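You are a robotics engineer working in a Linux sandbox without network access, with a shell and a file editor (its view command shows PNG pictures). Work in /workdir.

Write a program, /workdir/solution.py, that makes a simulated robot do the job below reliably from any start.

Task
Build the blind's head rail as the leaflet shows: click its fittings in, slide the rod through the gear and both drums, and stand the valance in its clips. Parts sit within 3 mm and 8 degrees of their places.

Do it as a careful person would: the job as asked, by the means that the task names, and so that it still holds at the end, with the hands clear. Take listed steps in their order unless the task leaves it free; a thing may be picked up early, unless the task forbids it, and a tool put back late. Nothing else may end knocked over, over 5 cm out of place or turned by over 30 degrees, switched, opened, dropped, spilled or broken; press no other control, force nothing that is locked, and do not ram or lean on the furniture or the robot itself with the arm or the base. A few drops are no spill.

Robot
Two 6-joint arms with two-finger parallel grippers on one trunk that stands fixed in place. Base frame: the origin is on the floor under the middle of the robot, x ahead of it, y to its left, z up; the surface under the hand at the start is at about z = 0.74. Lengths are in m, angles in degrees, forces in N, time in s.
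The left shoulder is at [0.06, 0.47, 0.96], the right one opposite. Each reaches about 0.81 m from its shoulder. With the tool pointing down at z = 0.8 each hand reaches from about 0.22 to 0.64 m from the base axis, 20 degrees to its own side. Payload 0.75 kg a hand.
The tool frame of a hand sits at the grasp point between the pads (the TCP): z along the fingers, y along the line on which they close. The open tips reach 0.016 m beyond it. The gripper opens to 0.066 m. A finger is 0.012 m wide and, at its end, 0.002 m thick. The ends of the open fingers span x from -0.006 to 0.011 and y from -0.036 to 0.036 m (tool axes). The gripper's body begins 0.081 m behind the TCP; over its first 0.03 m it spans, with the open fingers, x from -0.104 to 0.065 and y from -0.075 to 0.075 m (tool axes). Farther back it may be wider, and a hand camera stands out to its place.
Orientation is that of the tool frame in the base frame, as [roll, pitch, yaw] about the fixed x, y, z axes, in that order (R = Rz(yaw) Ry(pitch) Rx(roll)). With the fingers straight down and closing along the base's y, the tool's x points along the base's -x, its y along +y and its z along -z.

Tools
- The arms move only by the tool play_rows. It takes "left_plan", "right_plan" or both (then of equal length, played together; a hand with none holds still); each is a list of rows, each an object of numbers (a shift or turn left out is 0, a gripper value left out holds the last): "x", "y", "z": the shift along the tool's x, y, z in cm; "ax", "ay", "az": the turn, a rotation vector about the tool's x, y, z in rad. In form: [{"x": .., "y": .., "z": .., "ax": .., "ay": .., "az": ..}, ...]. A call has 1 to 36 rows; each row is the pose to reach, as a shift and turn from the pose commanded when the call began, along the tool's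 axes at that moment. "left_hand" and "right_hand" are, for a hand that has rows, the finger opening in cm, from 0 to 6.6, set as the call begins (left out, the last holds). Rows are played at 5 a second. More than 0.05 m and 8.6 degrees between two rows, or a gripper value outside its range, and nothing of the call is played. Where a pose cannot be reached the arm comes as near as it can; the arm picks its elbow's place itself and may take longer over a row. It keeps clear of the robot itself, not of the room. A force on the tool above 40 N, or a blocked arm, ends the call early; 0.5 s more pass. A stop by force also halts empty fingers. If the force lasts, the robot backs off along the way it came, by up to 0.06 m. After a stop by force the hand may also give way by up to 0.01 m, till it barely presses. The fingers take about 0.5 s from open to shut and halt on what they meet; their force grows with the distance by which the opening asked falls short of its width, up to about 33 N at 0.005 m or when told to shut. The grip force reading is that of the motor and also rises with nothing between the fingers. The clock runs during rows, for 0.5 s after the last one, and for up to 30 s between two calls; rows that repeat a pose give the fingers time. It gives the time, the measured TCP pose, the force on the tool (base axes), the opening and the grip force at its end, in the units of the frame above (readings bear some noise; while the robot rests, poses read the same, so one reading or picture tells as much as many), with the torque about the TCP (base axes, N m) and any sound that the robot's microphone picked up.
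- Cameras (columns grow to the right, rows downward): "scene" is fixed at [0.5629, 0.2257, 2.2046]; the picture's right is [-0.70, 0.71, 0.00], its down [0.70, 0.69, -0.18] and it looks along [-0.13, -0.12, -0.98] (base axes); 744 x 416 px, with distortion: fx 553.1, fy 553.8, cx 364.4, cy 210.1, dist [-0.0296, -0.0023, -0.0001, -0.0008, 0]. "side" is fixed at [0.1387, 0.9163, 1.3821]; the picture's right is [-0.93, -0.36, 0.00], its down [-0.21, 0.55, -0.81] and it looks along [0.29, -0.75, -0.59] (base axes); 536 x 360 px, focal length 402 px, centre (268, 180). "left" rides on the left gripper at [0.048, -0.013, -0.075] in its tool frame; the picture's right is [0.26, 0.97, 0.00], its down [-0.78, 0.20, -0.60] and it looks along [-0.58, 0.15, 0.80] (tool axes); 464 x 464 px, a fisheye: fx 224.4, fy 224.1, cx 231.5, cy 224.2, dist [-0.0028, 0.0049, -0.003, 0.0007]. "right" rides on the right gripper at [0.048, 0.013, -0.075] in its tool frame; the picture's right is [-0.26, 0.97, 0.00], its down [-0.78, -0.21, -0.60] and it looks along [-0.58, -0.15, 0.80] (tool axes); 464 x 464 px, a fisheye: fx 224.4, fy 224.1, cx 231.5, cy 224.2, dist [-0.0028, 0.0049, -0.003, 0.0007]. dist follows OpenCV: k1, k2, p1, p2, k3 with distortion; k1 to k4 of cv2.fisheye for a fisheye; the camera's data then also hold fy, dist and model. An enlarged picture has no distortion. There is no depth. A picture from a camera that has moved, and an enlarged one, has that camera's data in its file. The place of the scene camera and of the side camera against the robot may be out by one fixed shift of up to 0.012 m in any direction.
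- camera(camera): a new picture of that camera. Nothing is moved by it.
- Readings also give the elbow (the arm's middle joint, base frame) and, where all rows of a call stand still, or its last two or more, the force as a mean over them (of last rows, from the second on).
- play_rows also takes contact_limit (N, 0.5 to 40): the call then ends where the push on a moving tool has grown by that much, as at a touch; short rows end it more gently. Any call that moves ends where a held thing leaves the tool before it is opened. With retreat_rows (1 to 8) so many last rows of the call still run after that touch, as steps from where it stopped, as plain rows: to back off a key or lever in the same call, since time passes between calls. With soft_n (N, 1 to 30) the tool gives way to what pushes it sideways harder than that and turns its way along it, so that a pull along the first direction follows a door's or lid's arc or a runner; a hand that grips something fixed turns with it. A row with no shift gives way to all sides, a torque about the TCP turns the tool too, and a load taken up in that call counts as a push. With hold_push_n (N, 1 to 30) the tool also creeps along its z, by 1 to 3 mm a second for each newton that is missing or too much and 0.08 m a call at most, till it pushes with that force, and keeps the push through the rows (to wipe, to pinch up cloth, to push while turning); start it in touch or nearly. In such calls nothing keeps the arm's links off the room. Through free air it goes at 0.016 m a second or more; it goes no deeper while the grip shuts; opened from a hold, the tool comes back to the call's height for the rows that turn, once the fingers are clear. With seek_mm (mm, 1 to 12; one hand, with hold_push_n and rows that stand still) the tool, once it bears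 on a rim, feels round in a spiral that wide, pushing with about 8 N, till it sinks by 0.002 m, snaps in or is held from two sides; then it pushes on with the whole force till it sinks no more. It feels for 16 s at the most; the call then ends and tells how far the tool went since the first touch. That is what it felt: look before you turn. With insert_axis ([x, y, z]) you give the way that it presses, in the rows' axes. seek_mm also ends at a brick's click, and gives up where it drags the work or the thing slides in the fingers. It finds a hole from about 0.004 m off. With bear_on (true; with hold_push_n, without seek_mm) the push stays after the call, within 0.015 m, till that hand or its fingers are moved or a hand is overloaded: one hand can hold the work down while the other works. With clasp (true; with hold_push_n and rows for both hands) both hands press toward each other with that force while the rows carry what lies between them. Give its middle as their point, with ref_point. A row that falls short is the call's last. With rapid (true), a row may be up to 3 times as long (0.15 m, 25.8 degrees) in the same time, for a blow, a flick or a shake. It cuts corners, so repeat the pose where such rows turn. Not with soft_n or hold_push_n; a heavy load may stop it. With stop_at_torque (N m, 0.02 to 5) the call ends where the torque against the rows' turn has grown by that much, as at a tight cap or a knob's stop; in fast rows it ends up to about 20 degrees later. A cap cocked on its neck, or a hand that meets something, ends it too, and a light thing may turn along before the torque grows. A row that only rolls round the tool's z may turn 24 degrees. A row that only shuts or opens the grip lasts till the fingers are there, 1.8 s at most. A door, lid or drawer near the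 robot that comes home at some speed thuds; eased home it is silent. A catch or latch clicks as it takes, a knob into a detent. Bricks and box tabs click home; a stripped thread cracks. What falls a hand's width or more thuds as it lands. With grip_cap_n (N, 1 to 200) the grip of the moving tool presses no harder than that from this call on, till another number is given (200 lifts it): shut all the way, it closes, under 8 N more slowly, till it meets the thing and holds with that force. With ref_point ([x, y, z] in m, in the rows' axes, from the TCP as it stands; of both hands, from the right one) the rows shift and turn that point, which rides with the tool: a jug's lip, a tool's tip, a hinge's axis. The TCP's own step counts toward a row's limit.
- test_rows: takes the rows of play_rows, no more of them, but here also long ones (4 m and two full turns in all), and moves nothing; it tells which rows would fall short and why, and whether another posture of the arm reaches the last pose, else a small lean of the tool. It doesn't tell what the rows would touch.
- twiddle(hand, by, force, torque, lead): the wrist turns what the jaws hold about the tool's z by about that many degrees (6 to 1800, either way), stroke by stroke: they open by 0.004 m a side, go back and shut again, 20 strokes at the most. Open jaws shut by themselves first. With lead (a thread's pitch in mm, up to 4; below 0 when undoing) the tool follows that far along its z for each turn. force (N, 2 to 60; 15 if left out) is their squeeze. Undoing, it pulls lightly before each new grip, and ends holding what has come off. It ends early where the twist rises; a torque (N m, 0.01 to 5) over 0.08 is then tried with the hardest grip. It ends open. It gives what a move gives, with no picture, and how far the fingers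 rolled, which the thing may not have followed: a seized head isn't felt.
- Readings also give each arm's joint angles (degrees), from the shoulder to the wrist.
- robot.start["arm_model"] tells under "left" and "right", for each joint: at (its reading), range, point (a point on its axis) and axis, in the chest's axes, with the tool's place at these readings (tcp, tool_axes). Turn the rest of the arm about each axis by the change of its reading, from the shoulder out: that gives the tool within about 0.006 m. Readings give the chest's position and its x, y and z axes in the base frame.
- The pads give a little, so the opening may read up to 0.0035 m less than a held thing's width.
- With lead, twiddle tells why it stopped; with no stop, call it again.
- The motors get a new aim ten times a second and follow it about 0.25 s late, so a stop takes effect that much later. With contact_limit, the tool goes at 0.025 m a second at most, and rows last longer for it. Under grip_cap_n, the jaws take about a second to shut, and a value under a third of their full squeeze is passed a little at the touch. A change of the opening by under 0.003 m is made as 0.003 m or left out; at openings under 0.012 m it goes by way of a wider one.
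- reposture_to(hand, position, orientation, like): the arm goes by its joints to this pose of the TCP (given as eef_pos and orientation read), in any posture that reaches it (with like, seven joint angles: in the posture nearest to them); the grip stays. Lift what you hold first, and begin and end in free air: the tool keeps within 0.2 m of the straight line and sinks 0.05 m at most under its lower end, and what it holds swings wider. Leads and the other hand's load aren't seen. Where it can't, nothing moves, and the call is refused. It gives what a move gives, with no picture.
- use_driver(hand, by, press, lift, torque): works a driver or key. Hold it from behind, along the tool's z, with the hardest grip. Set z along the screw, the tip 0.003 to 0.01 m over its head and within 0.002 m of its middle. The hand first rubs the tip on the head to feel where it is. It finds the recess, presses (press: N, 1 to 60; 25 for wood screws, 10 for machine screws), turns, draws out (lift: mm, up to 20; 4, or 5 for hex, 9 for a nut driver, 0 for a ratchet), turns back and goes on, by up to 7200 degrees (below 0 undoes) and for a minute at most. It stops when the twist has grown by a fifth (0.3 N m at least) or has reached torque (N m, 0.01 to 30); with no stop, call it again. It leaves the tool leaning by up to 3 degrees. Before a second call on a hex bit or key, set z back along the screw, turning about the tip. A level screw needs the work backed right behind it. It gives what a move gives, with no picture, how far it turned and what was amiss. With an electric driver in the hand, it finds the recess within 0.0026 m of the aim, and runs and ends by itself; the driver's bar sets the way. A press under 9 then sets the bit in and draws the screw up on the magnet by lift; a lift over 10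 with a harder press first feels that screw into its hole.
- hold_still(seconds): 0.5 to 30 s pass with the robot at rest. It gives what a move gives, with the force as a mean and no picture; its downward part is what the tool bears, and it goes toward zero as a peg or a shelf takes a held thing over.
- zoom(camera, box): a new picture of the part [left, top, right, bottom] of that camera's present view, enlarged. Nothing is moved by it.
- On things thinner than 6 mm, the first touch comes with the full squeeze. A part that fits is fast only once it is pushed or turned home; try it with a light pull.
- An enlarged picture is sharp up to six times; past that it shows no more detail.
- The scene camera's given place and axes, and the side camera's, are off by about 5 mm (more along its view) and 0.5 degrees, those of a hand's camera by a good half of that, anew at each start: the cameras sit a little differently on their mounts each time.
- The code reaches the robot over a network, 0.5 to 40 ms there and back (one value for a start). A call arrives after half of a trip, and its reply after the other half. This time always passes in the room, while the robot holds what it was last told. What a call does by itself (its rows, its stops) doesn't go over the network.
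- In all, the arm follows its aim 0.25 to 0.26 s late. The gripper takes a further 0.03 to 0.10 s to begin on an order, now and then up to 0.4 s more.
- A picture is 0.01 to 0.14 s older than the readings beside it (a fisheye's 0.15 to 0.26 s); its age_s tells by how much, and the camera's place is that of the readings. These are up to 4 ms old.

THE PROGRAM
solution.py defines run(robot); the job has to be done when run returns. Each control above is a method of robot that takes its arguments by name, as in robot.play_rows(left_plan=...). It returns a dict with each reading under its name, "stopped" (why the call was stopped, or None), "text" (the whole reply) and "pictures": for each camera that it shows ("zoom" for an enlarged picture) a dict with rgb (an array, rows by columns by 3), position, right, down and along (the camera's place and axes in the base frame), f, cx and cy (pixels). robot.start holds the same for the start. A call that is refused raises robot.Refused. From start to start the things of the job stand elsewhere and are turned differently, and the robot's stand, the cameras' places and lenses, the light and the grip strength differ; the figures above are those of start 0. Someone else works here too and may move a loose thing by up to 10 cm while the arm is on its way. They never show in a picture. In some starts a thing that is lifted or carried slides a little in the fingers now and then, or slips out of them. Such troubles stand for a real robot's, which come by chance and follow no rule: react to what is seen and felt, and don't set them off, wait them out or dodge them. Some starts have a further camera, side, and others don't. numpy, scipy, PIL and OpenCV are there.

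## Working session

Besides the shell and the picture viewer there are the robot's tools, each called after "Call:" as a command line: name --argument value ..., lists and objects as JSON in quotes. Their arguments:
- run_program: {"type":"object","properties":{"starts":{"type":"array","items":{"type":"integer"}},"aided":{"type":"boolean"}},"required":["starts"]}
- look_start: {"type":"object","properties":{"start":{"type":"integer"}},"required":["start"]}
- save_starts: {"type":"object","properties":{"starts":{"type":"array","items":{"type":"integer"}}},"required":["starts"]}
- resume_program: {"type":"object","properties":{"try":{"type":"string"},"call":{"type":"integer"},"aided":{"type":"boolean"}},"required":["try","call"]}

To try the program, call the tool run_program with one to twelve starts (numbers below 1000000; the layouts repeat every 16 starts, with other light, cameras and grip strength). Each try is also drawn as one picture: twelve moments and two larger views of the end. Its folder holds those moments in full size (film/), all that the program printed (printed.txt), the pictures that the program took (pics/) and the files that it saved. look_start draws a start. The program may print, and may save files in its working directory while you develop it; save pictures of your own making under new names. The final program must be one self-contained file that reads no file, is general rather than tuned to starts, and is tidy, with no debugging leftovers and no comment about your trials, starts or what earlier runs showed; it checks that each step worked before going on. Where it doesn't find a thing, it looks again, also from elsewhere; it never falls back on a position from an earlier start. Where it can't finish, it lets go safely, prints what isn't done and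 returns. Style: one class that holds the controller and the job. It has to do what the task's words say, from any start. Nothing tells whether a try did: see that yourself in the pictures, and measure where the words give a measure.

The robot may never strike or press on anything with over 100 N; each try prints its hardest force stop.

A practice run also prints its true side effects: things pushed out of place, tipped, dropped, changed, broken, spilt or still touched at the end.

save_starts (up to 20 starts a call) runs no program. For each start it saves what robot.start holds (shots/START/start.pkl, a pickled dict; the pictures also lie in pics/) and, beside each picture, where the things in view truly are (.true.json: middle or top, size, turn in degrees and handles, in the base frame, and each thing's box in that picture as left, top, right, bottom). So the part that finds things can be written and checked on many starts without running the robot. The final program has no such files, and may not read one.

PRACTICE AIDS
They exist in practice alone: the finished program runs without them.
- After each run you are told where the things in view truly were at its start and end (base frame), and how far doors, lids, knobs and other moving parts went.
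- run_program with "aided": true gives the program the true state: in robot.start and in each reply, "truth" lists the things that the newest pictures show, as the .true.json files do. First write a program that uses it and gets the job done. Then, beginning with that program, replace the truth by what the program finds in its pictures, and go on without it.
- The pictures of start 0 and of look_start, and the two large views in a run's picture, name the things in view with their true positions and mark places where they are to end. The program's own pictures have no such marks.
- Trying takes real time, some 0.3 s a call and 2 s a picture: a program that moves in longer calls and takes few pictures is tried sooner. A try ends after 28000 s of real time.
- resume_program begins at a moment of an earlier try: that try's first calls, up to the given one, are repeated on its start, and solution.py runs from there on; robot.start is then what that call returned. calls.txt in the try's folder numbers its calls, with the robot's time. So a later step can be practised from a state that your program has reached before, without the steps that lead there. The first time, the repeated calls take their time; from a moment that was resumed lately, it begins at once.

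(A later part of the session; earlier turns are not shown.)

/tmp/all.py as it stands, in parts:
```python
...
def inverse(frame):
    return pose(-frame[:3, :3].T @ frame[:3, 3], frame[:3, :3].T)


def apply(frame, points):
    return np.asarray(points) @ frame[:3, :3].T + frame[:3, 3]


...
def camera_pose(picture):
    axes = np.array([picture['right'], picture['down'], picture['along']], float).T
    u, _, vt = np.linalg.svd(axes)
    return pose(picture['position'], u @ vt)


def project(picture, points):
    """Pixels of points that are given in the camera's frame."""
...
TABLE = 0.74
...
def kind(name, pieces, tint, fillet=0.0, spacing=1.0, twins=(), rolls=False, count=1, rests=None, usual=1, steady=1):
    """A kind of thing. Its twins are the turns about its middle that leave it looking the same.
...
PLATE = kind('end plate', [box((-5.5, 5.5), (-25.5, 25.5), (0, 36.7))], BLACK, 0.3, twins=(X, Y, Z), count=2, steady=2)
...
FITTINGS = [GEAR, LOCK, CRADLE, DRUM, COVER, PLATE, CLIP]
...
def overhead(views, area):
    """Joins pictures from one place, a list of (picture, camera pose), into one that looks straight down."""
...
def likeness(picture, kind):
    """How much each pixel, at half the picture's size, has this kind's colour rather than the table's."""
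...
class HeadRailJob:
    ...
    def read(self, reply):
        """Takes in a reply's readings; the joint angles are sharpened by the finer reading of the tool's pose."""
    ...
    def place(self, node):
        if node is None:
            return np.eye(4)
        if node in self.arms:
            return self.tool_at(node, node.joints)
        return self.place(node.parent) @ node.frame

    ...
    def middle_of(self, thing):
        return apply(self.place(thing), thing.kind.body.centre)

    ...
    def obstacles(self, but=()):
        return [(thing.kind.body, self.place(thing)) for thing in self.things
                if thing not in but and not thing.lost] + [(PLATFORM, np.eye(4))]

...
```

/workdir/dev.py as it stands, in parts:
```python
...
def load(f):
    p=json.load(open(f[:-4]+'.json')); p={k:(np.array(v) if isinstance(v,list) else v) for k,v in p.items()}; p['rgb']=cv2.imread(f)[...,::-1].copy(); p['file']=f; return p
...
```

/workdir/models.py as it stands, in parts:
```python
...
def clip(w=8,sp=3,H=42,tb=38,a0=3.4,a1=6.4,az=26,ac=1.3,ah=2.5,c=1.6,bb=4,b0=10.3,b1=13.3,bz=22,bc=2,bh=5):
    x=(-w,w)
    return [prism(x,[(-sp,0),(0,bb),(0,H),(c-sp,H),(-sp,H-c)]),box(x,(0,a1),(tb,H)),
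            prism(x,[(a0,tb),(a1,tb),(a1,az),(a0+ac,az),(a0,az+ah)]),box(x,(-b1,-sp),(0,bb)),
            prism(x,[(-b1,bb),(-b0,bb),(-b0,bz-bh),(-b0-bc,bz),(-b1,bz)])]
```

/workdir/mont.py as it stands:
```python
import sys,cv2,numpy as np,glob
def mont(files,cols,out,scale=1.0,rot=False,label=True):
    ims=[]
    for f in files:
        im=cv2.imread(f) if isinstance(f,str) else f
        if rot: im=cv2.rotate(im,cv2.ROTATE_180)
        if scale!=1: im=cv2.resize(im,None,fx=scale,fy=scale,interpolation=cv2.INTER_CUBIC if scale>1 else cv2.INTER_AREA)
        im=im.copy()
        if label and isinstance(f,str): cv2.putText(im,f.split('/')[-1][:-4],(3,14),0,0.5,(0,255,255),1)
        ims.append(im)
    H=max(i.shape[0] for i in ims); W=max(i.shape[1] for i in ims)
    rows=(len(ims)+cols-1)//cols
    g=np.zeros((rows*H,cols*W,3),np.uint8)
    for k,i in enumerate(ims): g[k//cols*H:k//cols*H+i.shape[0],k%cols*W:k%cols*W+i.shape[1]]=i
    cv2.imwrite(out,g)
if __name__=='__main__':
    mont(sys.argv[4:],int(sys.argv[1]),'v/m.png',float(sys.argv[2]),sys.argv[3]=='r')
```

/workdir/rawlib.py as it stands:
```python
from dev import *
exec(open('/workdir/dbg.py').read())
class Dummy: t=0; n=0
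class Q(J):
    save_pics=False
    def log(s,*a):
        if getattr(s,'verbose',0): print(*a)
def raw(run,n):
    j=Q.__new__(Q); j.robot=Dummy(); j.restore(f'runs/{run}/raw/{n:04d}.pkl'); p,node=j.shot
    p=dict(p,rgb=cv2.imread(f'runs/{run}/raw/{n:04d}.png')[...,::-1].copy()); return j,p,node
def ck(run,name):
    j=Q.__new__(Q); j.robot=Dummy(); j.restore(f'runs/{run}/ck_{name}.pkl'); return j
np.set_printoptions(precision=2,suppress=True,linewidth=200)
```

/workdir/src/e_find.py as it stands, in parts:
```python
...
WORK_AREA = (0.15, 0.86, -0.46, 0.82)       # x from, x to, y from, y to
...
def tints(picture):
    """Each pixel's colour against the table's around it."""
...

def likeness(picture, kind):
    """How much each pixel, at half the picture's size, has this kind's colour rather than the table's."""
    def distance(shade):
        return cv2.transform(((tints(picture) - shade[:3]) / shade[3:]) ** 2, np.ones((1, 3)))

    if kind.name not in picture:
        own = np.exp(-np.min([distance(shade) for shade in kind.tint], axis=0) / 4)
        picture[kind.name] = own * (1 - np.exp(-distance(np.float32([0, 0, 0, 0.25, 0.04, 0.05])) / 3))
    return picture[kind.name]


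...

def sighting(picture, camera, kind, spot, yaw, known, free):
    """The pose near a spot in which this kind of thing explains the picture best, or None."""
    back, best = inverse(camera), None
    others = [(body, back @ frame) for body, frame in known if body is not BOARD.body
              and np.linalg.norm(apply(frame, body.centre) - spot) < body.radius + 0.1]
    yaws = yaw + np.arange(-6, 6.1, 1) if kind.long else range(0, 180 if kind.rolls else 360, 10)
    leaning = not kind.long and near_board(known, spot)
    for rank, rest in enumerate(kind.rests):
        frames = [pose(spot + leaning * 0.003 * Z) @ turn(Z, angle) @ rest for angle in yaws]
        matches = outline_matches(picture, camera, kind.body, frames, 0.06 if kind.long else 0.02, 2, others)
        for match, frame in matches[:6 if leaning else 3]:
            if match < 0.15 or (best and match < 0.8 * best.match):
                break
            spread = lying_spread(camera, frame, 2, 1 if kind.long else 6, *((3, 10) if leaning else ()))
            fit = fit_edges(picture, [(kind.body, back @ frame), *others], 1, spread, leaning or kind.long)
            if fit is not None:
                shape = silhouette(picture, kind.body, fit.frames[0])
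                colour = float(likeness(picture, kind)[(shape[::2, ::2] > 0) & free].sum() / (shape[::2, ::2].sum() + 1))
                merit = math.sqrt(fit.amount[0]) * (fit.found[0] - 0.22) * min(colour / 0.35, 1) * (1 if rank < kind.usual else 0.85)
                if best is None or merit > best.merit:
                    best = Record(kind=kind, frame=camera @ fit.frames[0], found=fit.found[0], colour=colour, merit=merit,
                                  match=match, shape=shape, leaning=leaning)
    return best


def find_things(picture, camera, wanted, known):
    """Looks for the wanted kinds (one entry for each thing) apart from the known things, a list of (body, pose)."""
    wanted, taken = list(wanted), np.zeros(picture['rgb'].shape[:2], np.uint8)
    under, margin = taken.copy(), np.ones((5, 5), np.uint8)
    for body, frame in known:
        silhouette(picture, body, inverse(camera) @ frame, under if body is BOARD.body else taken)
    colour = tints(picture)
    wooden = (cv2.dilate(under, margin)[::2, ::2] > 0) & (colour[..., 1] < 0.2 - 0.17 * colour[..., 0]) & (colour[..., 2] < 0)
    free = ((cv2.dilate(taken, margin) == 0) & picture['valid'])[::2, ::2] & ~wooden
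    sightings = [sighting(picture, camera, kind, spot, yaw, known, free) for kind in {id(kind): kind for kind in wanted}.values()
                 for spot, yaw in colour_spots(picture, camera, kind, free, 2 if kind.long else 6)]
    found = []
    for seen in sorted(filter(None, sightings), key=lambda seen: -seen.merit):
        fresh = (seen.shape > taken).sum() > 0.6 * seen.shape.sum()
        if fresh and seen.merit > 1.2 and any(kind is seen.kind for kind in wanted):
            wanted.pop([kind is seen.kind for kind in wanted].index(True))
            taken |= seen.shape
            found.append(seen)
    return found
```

```bash
cd /workdir && for s in 50 53 56 58; do echo == $s; sed -n '/INSERT plat/,/seated\|TROUBLE/p' runs/024_start$s/log.txt | grep "INSERT\|offset\|bear\|SOUND\|seated\|TROUBLE" | cut -c1-120 | head -18; done; cat x8.py | tail -20
```

```text
== 50
 848.3 c402 INSERT plat on rail release16 z [  0.3  -0.  -10. ]
 860.4 c408   offset [ 0.2 -0.  30.5] [-0.1  0.3  0.1]
 864.5 c411   offset [-0.3  0.2  1.4] [-0.1  0.3  0.1]
 866.4 c412   SOUND heard: snap
 867.4 c413   bear -22.0 [-0.2 -0.2 -1.3  0.1  0.  -0. ]
 871.2 c416   seated True [-212.9    0.1    3.9] [-0.4 -0.1 -0.1]
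1003.1 c468 INSERT plat on rail release26 z [ 3.9  0.  -9.2]
1014.5 c475   offset [ 1.   0.4 31.4] [-0.2 -0.6  0.1]
1021.0 c480   offset [1.  1.  4.3] [-0.  -0.6 -0. ]
1024.1 c482   bear -22.0 [-1.5  1.8 -5.3  0.4  0.4 -0.1]
1027.1 c484   bear -30.0 [-0.3 -0.4 -0.1 -0.1 -0.1 -0.1]
1030.2 c486   bear -36.0 [-0.  -0.   0.3 -0.1 -0.1 -0.1]
1036.9 c492   offset [ 0.1  0.2 -0. ] [-0.3 -0.3 -0.1]
1039.9 c494   bear -22.0 [ 0.4  0.2 -0.7 -0.1 -0.1 -0.1]
1043.0 c496   bear -30.0 [ 0.  -0.1 -0.  -0.2 -0.2 -0.2]
1046.0 c498   bear -36.0 [-0.4  0.1 -0.  -0.1 -0.2 -0.4]
1052.9 c504   offset [ 0.1 -0.  -0.4] [-0.   0.  -0.1]
1056.0 c506   bear -22.0 [-0.1 -0.1 -0.7 -0.1 -0.1 -0.1]
== 53
 785.8 c371 INSERT plat on rail release26 z [  0.2   0.1 -10. ]
 801.0 c377   offset [ 0.1 -0.1 30.9] [-0.   0.1  0. ]
 805.0 c380   offset [-0.   1.   0.6] [ 0.2  0.2 -0.1]
 806.9 c381   SOUND heard: snap
 807.8 c382   bear -22.0 [-0.  -0.5 -1.1  0.   0.   0. ]
 811.2 c385   seated True [-212.1    0.6    3.9] [1.7 0.7 0. ]
 882.1 c409 INSERT plat on rail release26 z [ 1.1  0.  -9.9]
 895.2 c415   offset [ 0.9  0.6 35.6] [ 0.6 -0.1  0.3]
 901.7 c421   offset [ 1.5  0.3 35.7] [ 0.  -0.4 -0. ]
 905.2 c424   offset [ 0.6 -0.2 31.2] [-0.2  0.3 -0.2]
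 910.4 c428   offset [0.3 0.8 1.1] [0.5 0.1 0.2]
 912.3 c429   SOUND heard: snap
 913.2 c430   bear -22.0 [-0.5  0.2 -1.5  0.   0.  -0.1]
 917.0 c433   seated True [213.3   0.1   5.1] [-0.7 -0.2  0.4]
== 56
 930.2 c417 INSERT plat on rail release16 z [-2.9 -0.1 -9.6]
 940.9 c422   offset [ 0.4  0.2 30.4] [ 0.   0.3 -0. ]
 948.9 c428   offset [1.1 1.2 1.1] [ 0.4 -0.1 -0.1]
 950.8 c429   SOUND heard: snap
 951.8 c430   bear -22.0 [-0.2  0.3 -1.   0.2  0.3 -0.1]
 955.6 c433   seated True [-214.2    0.4    3.1] [-1.1  3.   0.4]
1017.4 c455 INSERT plat on rail release26 z [ -0.1  -0.2 -10. ]
1030.4 c461   offset [-0.4  1.  35.8] [0.  0.4 0. ]
1033.6 c464   offset [ 1.7 -1.4 29.4] [-0.4 -0.2  0.1]
1037.7 c467   offset [0.2 0.4 0.4] [-0.   0.1  0.2]
1039.6 c468   SOUND heard: snap
1040.6 c469   bear -22.0 [-0.   0.5 -1.4  0.1 -0.1  0. ]
1044.5 c472   seated True [212.5  -0.1   3.5] [ 0.7  0.4 -0.1]
== 58
1004.0 c473 INSERT plat on rail release26 z [  0.3   0.1 -10. ]
1017.4 c481   offset [-0.8 -0.1 31.5] [0.  0.3 0.1]
1024.9 c487   offset [-0.7 -1.8 -0.1] [-0.5  0.1  0.1]
1027.7 c489   bear -22.0 [-0.2 -0.1 -0.1  0.   0.  -0.1]
1030.7 c491   bear -30.0 [ 0.1 -0.1 -0.1  0.1  0.  -0.1]
1033.7 c493   bear -36.0 [ 0.3  0.1 -0.1  0.1 -0.1 -0. ]
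1038.2 c497   offset [0.5 0.6 0.9] [ 0.1 -0.1  0. ]
1041.0 c499   bear -22.0 [-1.3  1.3 -2.   0.2  0.2  0. ]
1044.0 c501   bear -30.0 [-0.2  0.2 -0.2 -0.1 -0.2  0. ]
1047.0 c503   bear -36.0 [-0.  -0.   0.  -0.2 -0.3 -0.1]
1051.6 c507   offset [1.1 0.3 1.1] [-0.1  0.2 -0. ]
1054.5 c509   bear -22.0 [-1.7  0.8 -2.3  0.4  0.2 -0. ]
1057.5 c511   bear -30.0 [-0.2  0.1 -0.   0.1 -0.2 -0. ]
1060.5 c513   bear -36.0 [-0.5  0.2 -0.3  0.1  0.1 -0.1]
1067.1 c519   offset [-0.9  0.3  0.6] [-0.1 -0.5 -0. ]
1069.9 c521   bear -22.0 [-1.4 -0.3 -2.4 -0.   0.3  0.1]
1073.0 c523   bear -30.0 [-1.4  0.5 -0.2  0.1  0.1 -0. ]
1076.0 c525   bear -36.0 [-0.1 -0.  -0.1 -0.1 -0.1  0. ]
        s.go_to(arm,s.place(val)@leg.grip,leg.opening)
        s.look(arm,[val]); tool=s.place(val)@leg.grip
        s.glide(arm,shift(z=16)@tool); s.look(arm,[val]); tool=s.place(val)@leg.grip
        s.sink(arm,tool,5*MM); s.set_fingers(arm,0)
        s.attach(val,arm,np.zeros(6)); s.loosen(val,(0.3,1,0.5,2,0.5,0.5),TIP[:3,3]); arm.held=val
        s.glide(arm,s.raised(arm,s.place(arm)),8*MM); s.look(arm,[val],None,0); s.log('in hand',gap(leg.grip@val.frame,np.eye(4))/DOUBT_UNITS)
        def goal(h,y=0): return s.place(s.rail)@shift(0,y,h)@VALANCE_PLACE@inverse(val.frame)
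        def off(): return gap(s.relative(val,s.rail),VALANCE_PLACE)/DOUBT_UNITS
        s.glide(arm,s.raised(arm,goal(0,-3))); s.look(arm,[val,s.rail]); s.log('off',off())
        s.glide(arm,goal(44,-3),8*MM); s.sink(arm,goal(26,-3),4*MM); s.look(arm,[val,s.rail]); s.log('off',off())
        s.glide(arm,goal(22,0.5),4*MM); s.log('off',off()); s.sink(arm,goal(-1,0.5),3*MM); s.log('off',off()); s.look(arm,[val,s.rail]); s.log('off',off())
        s.bear_down(arm,-10*Z,apply(s.place(arm),TIP[:3,3])); s.log('off',off())
        s.let_go(arm,0.02); s.restate(val,s.rail,VALANCE_PLACE,(2,1,2,2,0.5,0.3)); s.glide(arm,s.raised(arm,s.place(arm)),8*MM); s.look(arm,[val,s.rail]); s.log('off',off())
def run(robot):
    j=K.__new__(K); j.lf=open('log.txt','w'); os.makedirs('ov',exist_ok=True); j.robot=Proxy(robot); j.robot.n=277; t0=time.time()
    j.restore('/workdir/runs/021_start25/ck_s7.pkl')
    try:
        j.rodstep(); j.checkpoint('rod')
    except Exception: j.log(traceback.format_exc())
    j.log('real',time.time()-t0)
```

```bash
cd /workdir && ls runs/024_start50/pics | head -20; cat > h8.py <<'E'
from rawlib import *
from mont import mont
ims=[]
for s in (50,52,48,55,53,54):
    j=ck(f'024_start{s}','prep')
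    import glob,json
    f=sorted(glob.glob(f'runs/024_start{s}/pics/*scene.png'))[1 if 0 else -1]
    p=json.load(open(f[:-4]+'.json')); im=cv2.imread(f)
    p=dict(p,rgb=im[...,::-1].copy()); 
    if 'f' not in p: print(p)
    v=overhead([(p,camera_pose(p))],(0.0,1.0,-0.7,0.9)); im=v['rgb'][...,::-1].astype(np.uint8).copy()
    m=j.table_marks[j.table_marks[:,2]<TABLE+0.01]; h=m[ConvexHull(m[:,:2]).vertices]
    px=project(v,apply(inverse(camera_pose(v)),h)); cv2.polylines(im,[px.astype(np.int32)],True,(0,255,0),3)
    px=project(v,apply(inverse(camera_pose(v)),np.array([(0.15,-0.46,TABLE),(0.86,-0.46,TABLE),(0.86,0.82,TABLE),(0.15,0.82,TABLE)]))); cv2.polylines(im,[px.astype(np.int32)],True,(0,0,255),3)
    ims.append(cv2.resize(im,None,fx=0.4,fy=0.4,interpolation=cv2.INTER_AREA))
mont(ims,2,'v/m.png')
E
python3 h8.py
```

```text
000_left.json
000_left.png
000_right.json
000_right.png
000_scene.json
000_scene.png
000_side.json
000_side.png
009_scene.json
009_scene.png
010_zoom.json
010_zoom.png
011_zoom.json
011_zoom.png
012_zoom.json
012_zoom.png
013_zoom.json
013_zoom.png
014_zoom.json
014_zoom.png
```

View /workdir/v/m.png

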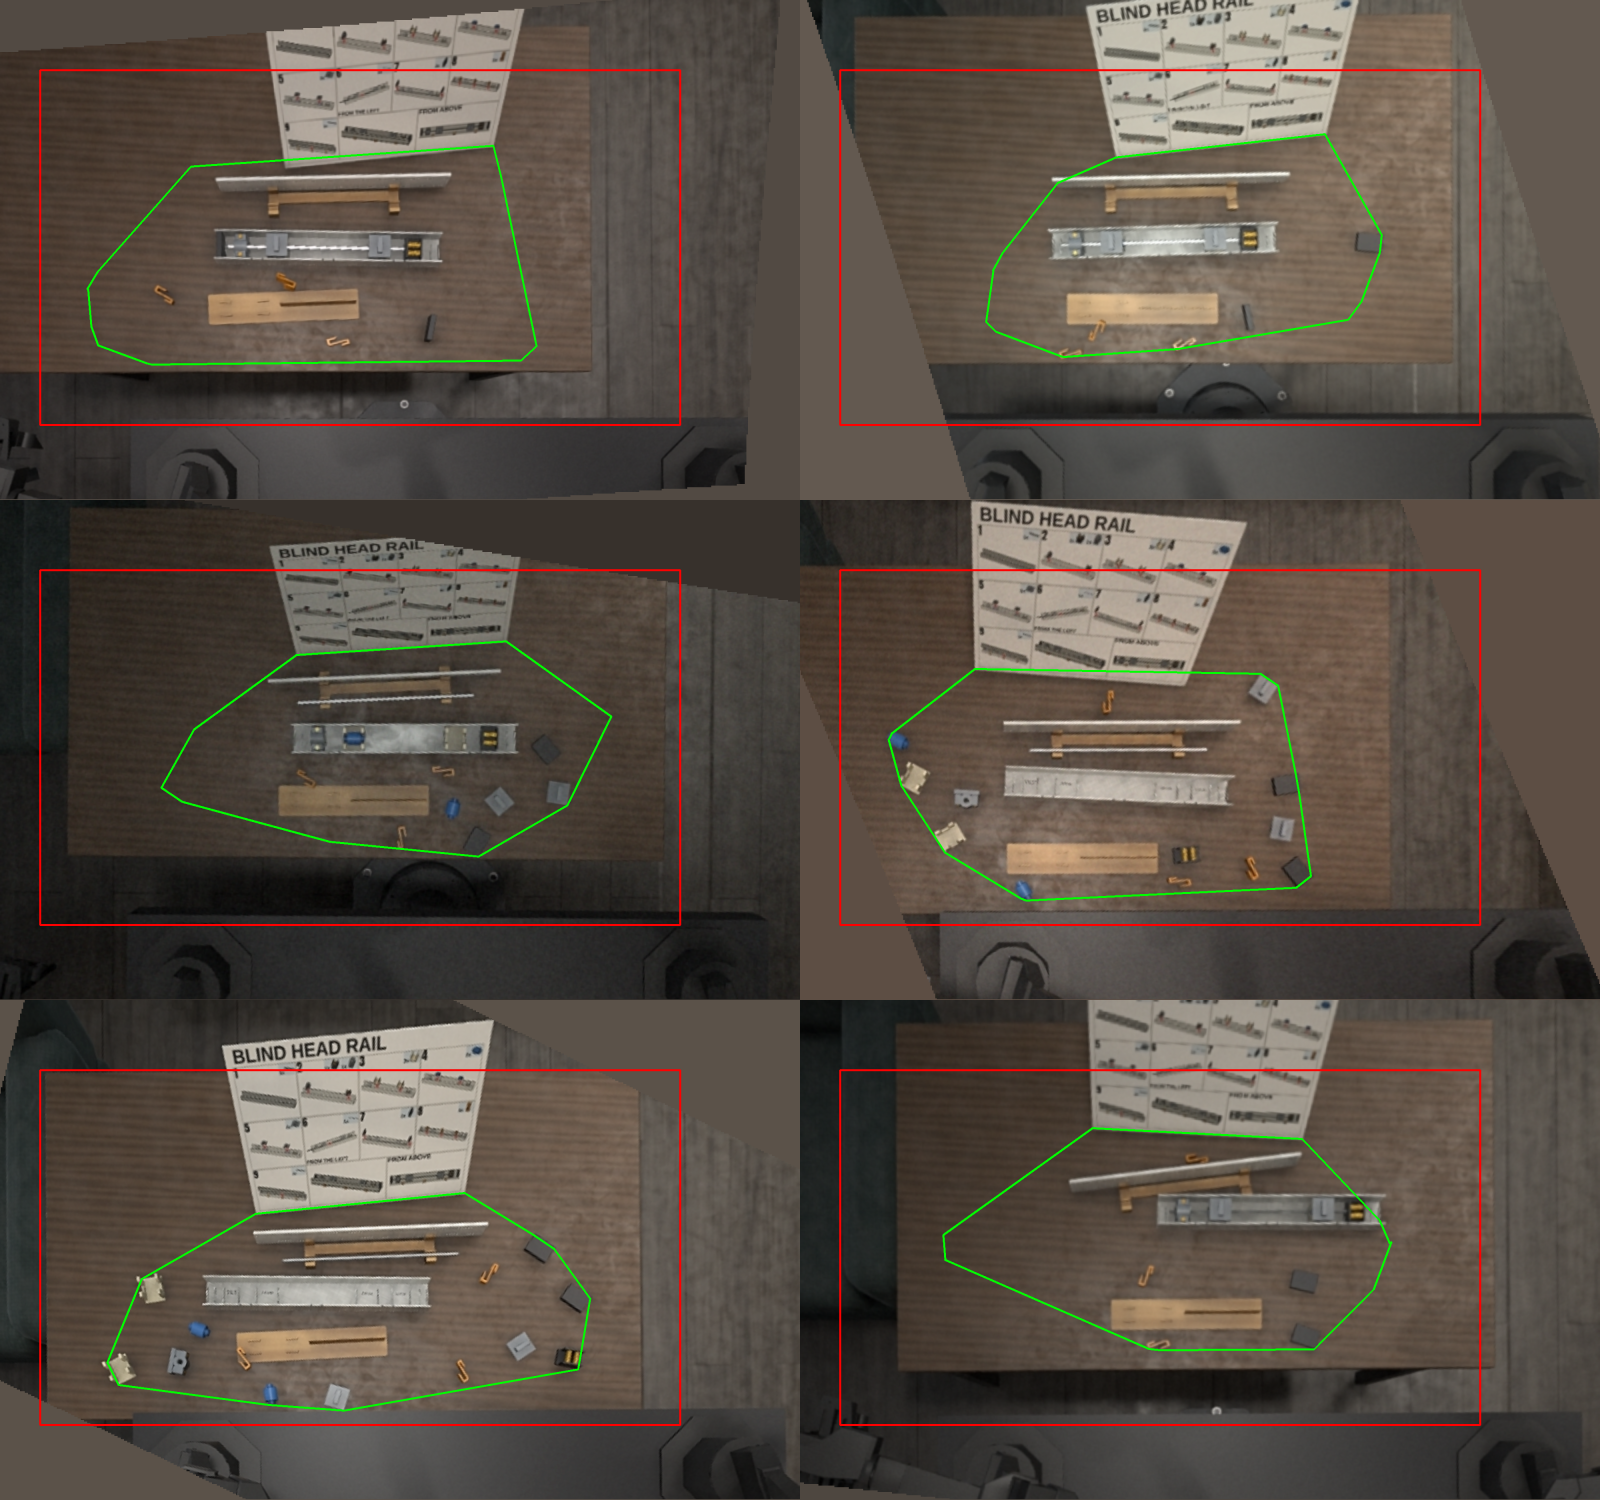

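```bash
cd /workdir && cp -r src bak/src_ctx7 && python3 - <<'E'
import re
p='/workdir/src/e_find.py'; s=open(p).read()
s=s.replace('''def sighting(picture, camera, kind, spot, yaw, known, free):''','''def table_around(picture, shape, free):
    """How much of the free ground around this shape has the table's hue; the floor beside the table has another."""
    inner, outer = (cv2.dilate(shape[::2, ::2], np.ones((size, size), np.uint8)) for size in (5, 17))
    ring = tints(picture)[(outer > inner) & free]
    return float(np.mean((ring[:, 0] > -0.9) & (ring[:, 2] - ring[:, 1] < 0.11))) if len(ring) else 1.0


def sighting(picture, camera, kind, spot, yaw, known, free):''')
s=s.replace('''        if fresh and seen.merit > 1.2 and any(kind is seen.kind for kind in wanted):''','''        seen.ring = table_around(picture, seen.shape, free)
        if fresh and seen.merit > 1.2 and any(kind is seen.kind for kind in wanted):''')
open(p,'w').write(s)
E
cat > h9.py <<'E'
from rawlib import *
import glob,json,sys
def load(f):
    p=json.load(open(f[:-4]+'.json')); return dict(p,rgb=cv2.imread(f)[...,::-1].copy())
def surveys(run):
    fs=sorted(glob.glob(f'runs/{run}/pics/*.png'),key=lambda f:int(f.split('/')[-1].split('_')[0])); out=[]; cur=None
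    for f in fs[4:]:
        if f.endswith('scene.png'): cur=[f]; out.append(cur)
        elif cur is not None and f.endswith('zoom.png') and json.load(open(f[:-4]+'.json'))['position'][2]>1.5: cur.append(f)
        else: cur=None
    return out
if __name__=='__main__':
  for s,k,c in [(50,-1,'s9'),(52,-1,'s8')]+[(s,0,'prep') for s in range(48,60)]:
    run=f'024_start{s}'; j=ck(run,c); sv=surveys(run)[k]; ps=[load(f) for f in sv]
    v=overhead([(p,camera_pose(p)) for p in ps],WORK_AREA)
    small=[t for t in j.things if t.kind in FITTINGS and t.parent is None]
    want=[t.kind for t in small]
    found=find_things(v,j.place(j.scene),want+want,j.obstacles(small))
    print(s,len(sv),' '.join(f'{f.kind.name.split()[-1][:4]}:{f.merit:.1f}/{f.ring:.2f}'+('' if min(np.linalg.norm(j.middle_of(t)-apply(f.frame,f.kind.body.centre)) for t in small if t.kind is f.kind)<0.015 else f'!{(f.frame[:2,3]*100).round()}') for f in found),flush=True)
E
time python3 h9.py
```

```text
50 10 clip:6.8/1.00 clip:5.8/1.00 clip:5.4/1.00
52 9 clip:7.3/1.00 clip:6.7/1.00 clip:6.0/1.00 plat:5.9/1.00 plat:1.5/0.45![23. 63.]
48 10 clip:7.3/0.99 clip:6.8/1.00 cove:6.7/1.00 crad:6.7/1.00 cove:6.6/1.00 crad:6.4/1.00 gear:5.8/1.00 clip:5.2/1.00 lock:5.0/1.00 plat:4.9/0.89 plat:3.9/1.00 crad:3.1/0.57![51. 32.] drum:3.0/1.00 drum:2.9/0.99 cove:2.2/0.76![52. 30.] clip:1.3/0.70![26.  8.]
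49 10 crad:8.0/1.00 clip:7.2/1.00 clip:7.0/0.98 crad:7.0/1.00 cove:7.0/1.00 cove:6.9/1.00 clip:6.7/1.00 plat:6.4/1.00 lock:6.0/1.00 plat:5.9/1.00 gear:5.0/1.00 drum:3.3/1.00 drum:3.2/1.00
50 10 crad:8.8/1.00 crad:7.6/1.00 clip:6.8/1.00 plat:6.6/1.00 lock:6.5/1.00 cove:6.4/1.00 cove:6.2/1.00 clip:5.8/1.00 clip:5.4/1.00 gear:4.6/1.00 plat:4.4/1.00 drum:2.8/1.00 gear:2.5/0.22![ 24. -10.] drum:2.4/1.00
51 11 crad:7.3/1.00 crad:7.2/1.00 clip:6.4/1.00 plat:6.3/1.00 cove:6.2/1.00 clip:6.2/1.00 clip:5.7/1.00 plat:5.2/1.00 lock:5.1/1.00 cove:5.0/0.96 gear:4.2/1.00 drum:3.8/1.00 drum:2.6/1.00
52 9 clip:6.9/1.00 clip:6.7/1.00 crad:6.5/1.00 cove:6.5/1.00 cove:6.4/1.00 crad:6.1/0.95 plat:6.0/1.00 clip:5.9/1.00 lock:5.7/1.00 plat:5.6/1.00 gear:5.2/1.00 drum:3.7/1.00 drum:3.6/1.00 cove:3.4/0.78![51. -5.] clip:2.0/0.98 plat:1.5/0.45![23. 63.]
53 11 crad:7.7/1.00 crad:7.6/1.00 lock:7.5/1.00 clip:6.9/0.99 clip:6.8/1.00 plat:6.4/1.00 plat:6.1/1.00 cove:5.9/1.00 gear:5.3/1.00 cove:4.7/1.00 clip:4.5/1.00 drum:4.3/1.00 drum:3.7/1.00
54 10 crad:7.1/1.00 cove:6.5/1.00 lock:6.5/1.00 crad:6.4/1.00 gear:6.2/1.00 plat:6.2/1.00 cove:6.0/1.00 plat:6.0/1.00 clip:5.8/1.00 clip:5.4/1.00 clip:5.0/1.00 cove:3.7/0.77![52. 26.] drum:3.4/1.00 plat:3.1/0.00![ 23. -23.] crad:2.3/0.58![55. 27.] drum:1.9/1.00 lock:1.6/0.00![ 21. -26.]
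55 9 clip:7.4/1.00 crad:7.2/1.00 crad:6.8/1.00 plat:6.4/1.00 lock:6.3/1.00 cove:5.9/1.00 gear:5.5/1.00 cove:5.4/1.00 clip:5.4/1.00 plat:5.1/1.00 clip:4.8/1.00 drum:3.2/1.00 drum:3.1/1.00
56 10 crad:7.4/1.00 crad:6.9/1.00 clip:6.9/1.00 clip:6.9/1.00 cove:6.7/1.00 cove:6.5/1.00 clip:6.5/1.00 lock:6.1/1.00 plat:5.3/1.00 plat:5.0/1.00 gear:4.7/1.00 drum:4.1/1.00 cove:3.0/0.73![47. 30.] drum:2.8/1.00 plat:2.5/0.47![22. 56.] plat:2.1/0.56![23. 58.] lock:1.5/0.42![21. 63.]
57 9 crad:8.1/1.00 lock:7.2/1.00 plat:7.1/1.00 crad:7.1/1.00 cove:6.6/1.00 gear:6.5/1.00 plat:6.2/1.00 cove:6.2/1.00 clip:5.8/1.00 clip:5.3/1.00 drum:4.5/1.00 clip:3.3/1.00 drum:2.4/1.00
58 8 crad:8.2/1.00 crad:6.9/1.00 plat:6.8/1.00 clip:6.2/1.00 cove:5.7/1.00 clip:5.7/1.00 plat:5.2/1.00 cove:5.1/1.00 gear:5.0/1.00 lock:4.8/1.00 clip:4.8/1.00 cove:3.8/0.77![54. 26.] drum:2.9/1.00 drum:2.1/1.00 plat:1.3/0.60![27. 49.]
59 9 crad:7.2/1.00 lock:6.8/1.00 cove:6.5/1.00 clip:6.5/1.00 crad:6.4/1.00 cove:6.3/1.00 plat:6.3/1.00 clip:6.0/1.00 gear:5.8/1.00 clip:5.7/1.00 plat:4.6/0.88 drum:2.9/1.00 drum:2.5/0.99 plat:1.9/0.00![21. 10.] plat:1.6/0.44![27. 64.]
real	1m43.493s
user	1m43.450s
sys	0m0.527s
```

```bash
cd /workdir && cat > h10.py <<'E'
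from h9 import *
for s,c in ((50,'s9'),(52,'s8'),(58,'s8')):
    run=f'024_start{s}'; j=ck(run,c); sv=surveys(run)[-1]; ps=[load(f) for f in sv]
    v=overhead([(p,camera_pose(p)) for p in ps],WORK_AREA)
    small=[t for t in j.things if t.kind in FITTINGS and t.parent is None]
    known=j.obstacles(small); cam=j.place(j.scene)
    import dev
    old=dev.sighting
    def sg(*a):
        r=old(*a); print(' ',(a[3][:2]*1000).round(),None if r is None else (f'm{r.merit:.1f} f{r.found:.2f} c{r.colour:.2f} match{r.match:.2f} up',r.frame[2,:3].round(1))); return r
    find_things.__globals__['sighting']=sg
    print(s); find_things(v,cam,[PLATE],known)
    find_things.__globals__['sighting']=old
    cv2.imwrite(f'v/l{s}.png',np.hstack([cv2.resize(v['rgb'][...,::-1],likeness(v,PLATE).shape[::-1]),255*np.dstack([likeness(v,PLATE)]*3)]))
from mont import mont
mont([cv2.imread(f'v/l{s}.png') for s in (50,52,58)],1,'v/m.png')
E
python3 h10.py
```

```text
50
  [240. 795.] ('m0.8 f0.30 c0.78 match0.18 up', array([-1.,  0., -0.]))
  [179. 795.] None
  [178. 669.] None
  [242. 421.] ('m0.9 f0.33 c0.76 match0.20 up', array([0., 0., 1.]))
  [242. 460.] ('m1.1 f0.32 c0.88 match0.16 up', array([-1.,  0.,  0.]))
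  [242. 492.] ('m1.1 f0.33 c0.87 match0.17 up', array([-1.,  0., -0.]))
52
  [ 507. -226.] ('m5.9 f0.76 c0.88 match0.39 up', array([-1., -0., -0.]))
  [242. 633.] ('m1.5 f0.36 c0.85 match0.21 up', array([-1., -0., -0.]))
  [ 207. -427.] ('m0.1 f0.23 c0.61 match0.17 up', array([-1., -0.,  0.]))
  [ 353. -420.] None
  [ 299. -420.] None
  [245.  96.] ('m1.1 f0.32 c0.91 match0.29 up', array([-1.,  0.,  0.]))
58
  [ 336. -240.] ('m6.8 f0.85 c0.88 match0.46 up', array([-1., -0.,  0.]))
  [255. 469.] ('m1.2 f0.38 c0.70 match0.22 up', array([-0., -0.,  1.]))
  [249. 440.] ('m0.7 f0.31 c0.81 match0.17 up', array([0., 0., 1.]))
  [551. 383.] ('m5.5 f0.81 c0.75 match0.38 up', array([-0., -0.,  1.]))
  [ 211. -452.] ('m-0.1 f0.21 c0.55 match0.16 up', array([-1.,  0.,  0.]))
  [ 307. -459.] ('m0.2 f0.24 c0.63 match0.21 up', array([0., 0., 1.]))[ WARN:0@2.892] global loadsave.cpp:1063 imwrite_ Unsupported depth image for selected encoder is fallbacked to CV_8U.
```

View /workdir/v/m.png

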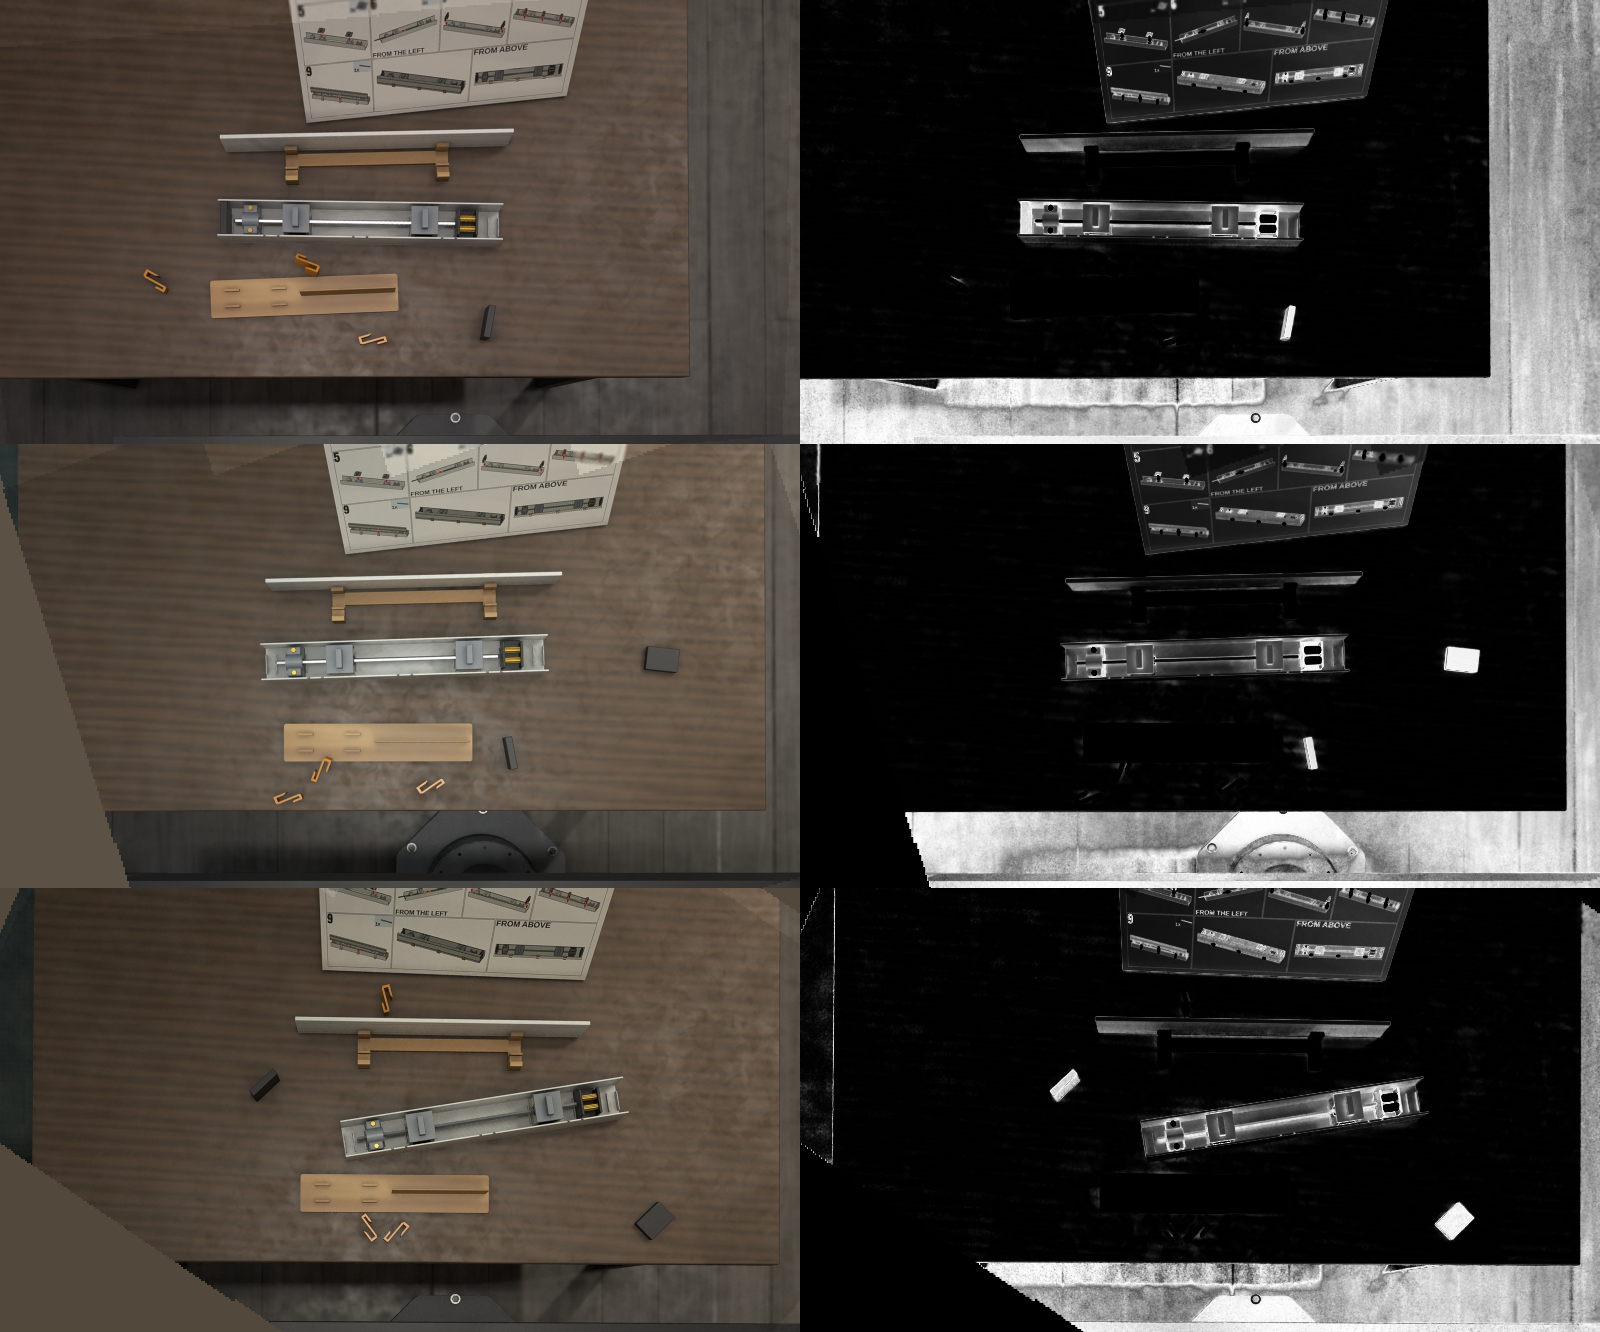

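```bash
cd /workdir && cp bak/src_ctx7/e_find.py src/e_find.py && python3 - <<'E'
p='/workdir/src/e_find.py'; s=open(p).read()
s=s.replace('''def likeness(picture, kind):''','''def table_area(picture):
    """The pixels, at half the picture's size, within the outline of the table; the floor beside it has another hue."""
    colour = tints(picture)
    plain = (colour[..., 0] > -0.9) & (np.abs(colour[..., 2] - colour[..., 1]) < 0.08) & picture['valid'][::2, ::2]
    plain = cv2.morphologyEx(plain.astype(np.uint8), cv2.MORPH_OPEN, np.ones((15, 15), np.uint8), borderValue=0)
    if plain.any():
        cv2.fillConvexPoly(plain, cv2.convexHull(cv2.findNonZero(plain)), 1)
    return cv2.dilate(plain, np.ones((3, 3), np.uint8)) > 0


def likeness(picture, kind):''')
s=s.replace('''[::2, ::2] & ~wooden
''','''[::2, ::2] & ~wooden & table_area(picture)
''')
open(p,'w').write(s)
E
sed -i 's|/{f.ring:.2f}||' h9.py && cat >> h9.py <<'E'
    cv2.imwrite(f'v/ta{s}_{c}.png',cv2.resize((v['rgb'][::2,::2,::-1]*np.where(table_area(v)[...,None],1.5,(0.8,0.8,3))).clip(0,255).astype(np.uint8),None,fx=0.5,fy=0.5))
  from mont import mont
  mont([cv2.imread(f) for f in sorted(glob.glob('v/ta*_prep.png'))],4,'v/m.png')
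E
python3 h9.py
```

```text
50 10 clip:6.8 clip:5.8 clip:5.4 plat:4.7![35.  4.]
52 9 clip:7.3 clip:6.7 clip:6.0 plat:5.9 plat:4.8![36.  2.]
48 10 clip:7.3 clip:6.8 cove:6.7 crad:6.7 cove:6.6 crad:6.4 gear:5.8 clip:5.2 lock:5.0 plat:4.9 plat:3.9 crad:3.1![51. 32.] drum:3.0 drum:2.9 cove:2.2![52. 30.] clip:1.3![26.  8.]
49 10 crad:8.0 clip:7.2 clip:7.0 crad:7.0 cove:7.0 cove:6.9 clip:6.7 plat:6.4 lock:6.0 plat:5.9 gear:5.0 drum:3.3 drum:3.2
50 10 crad:8.8 crad:7.6 clip:6.8 plat:6.6 lock:6.5 cove:6.4 cove:6.2 clip:5.8 clip:5.4 gear:4.6 plat:4.4 drum:2.8 drum:2.4
51 11 crad:7.3 crad:7.2 clip:6.4 plat:6.3 cove:6.2 clip:6.2 clip:5.7 plat:5.2 lock:5.1 cove:5.0 gear:4.2 drum:3.8 drum:2.6
52 9 clip:6.9 clip:6.7 crad:6.5 cove:6.5 cove:6.4 crad:6.1 plat:6.0 clip:5.9 lock:5.7 plat:5.6 gear:5.2 drum:3.7 drum:3.6 cove:3.4![51. -5.] clip:2.0
53 11 crad:7.7 crad:7.6 lock:7.5 clip:6.9 clip:6.8 plat:6.4 plat:6.1 cove:5.9 gear:5.3 cove:4.7 clip:4.5 drum:4.3 drum:3.7
54 10 crad:7.1 cove:6.5 lock:6.5 crad:6.4 gear:6.2 plat:6.2 cove:6.0 plat:6.0 clip:5.8 clip:5.4 clip:5.0 cove:3.7![52. 26.] drum:3.4 crad:2.3![55. 27.] drum:1.9
55 9 clip:7.4 crad:7.2 crad:6.8 plat:6.4 lock:6.3 cove:5.9 gear:5.5 cove:5.4 clip:5.4 plat:5.1 clip:4.8 drum:3.2 drum:3.1
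56 10 crad:7.4 crad:6.9 clip:6.9 clip:6.9 cove:6.7 cove:6.5 clip:6.5 lock:6.1 plat:5.3 plat:5.0 gear:4.7 drum:4.1 cove:3.0![47. 30.] drum:2.8
57 9 crad:8.1 lock:7.2 plat:7.1 crad:7.1 cove:6.6 gear:6.5 plat:6.2 cove:6.2 clip:5.8 clip:5.3 drum:4.5 clip:3.3 drum:2.4
58 8 crad:8.2 crad:6.9 plat:6.8 clip:6.2 cove:5.7 clip:5.7 plat:5.2 cove:5.1 gear:5.0 lock:4.8 clip:4.8 cove:3.8![54. 26.] drum:2.9 drum:2.1
59 9 crad:7.2 lock:6.8 cove:6.5 clip:6.5 crad:6.4 cove:6.3 plat:6.3 clip:6.0 gear:5.8 clip:5.7 plat:4.7 drum:2.9 drum:2.5
```

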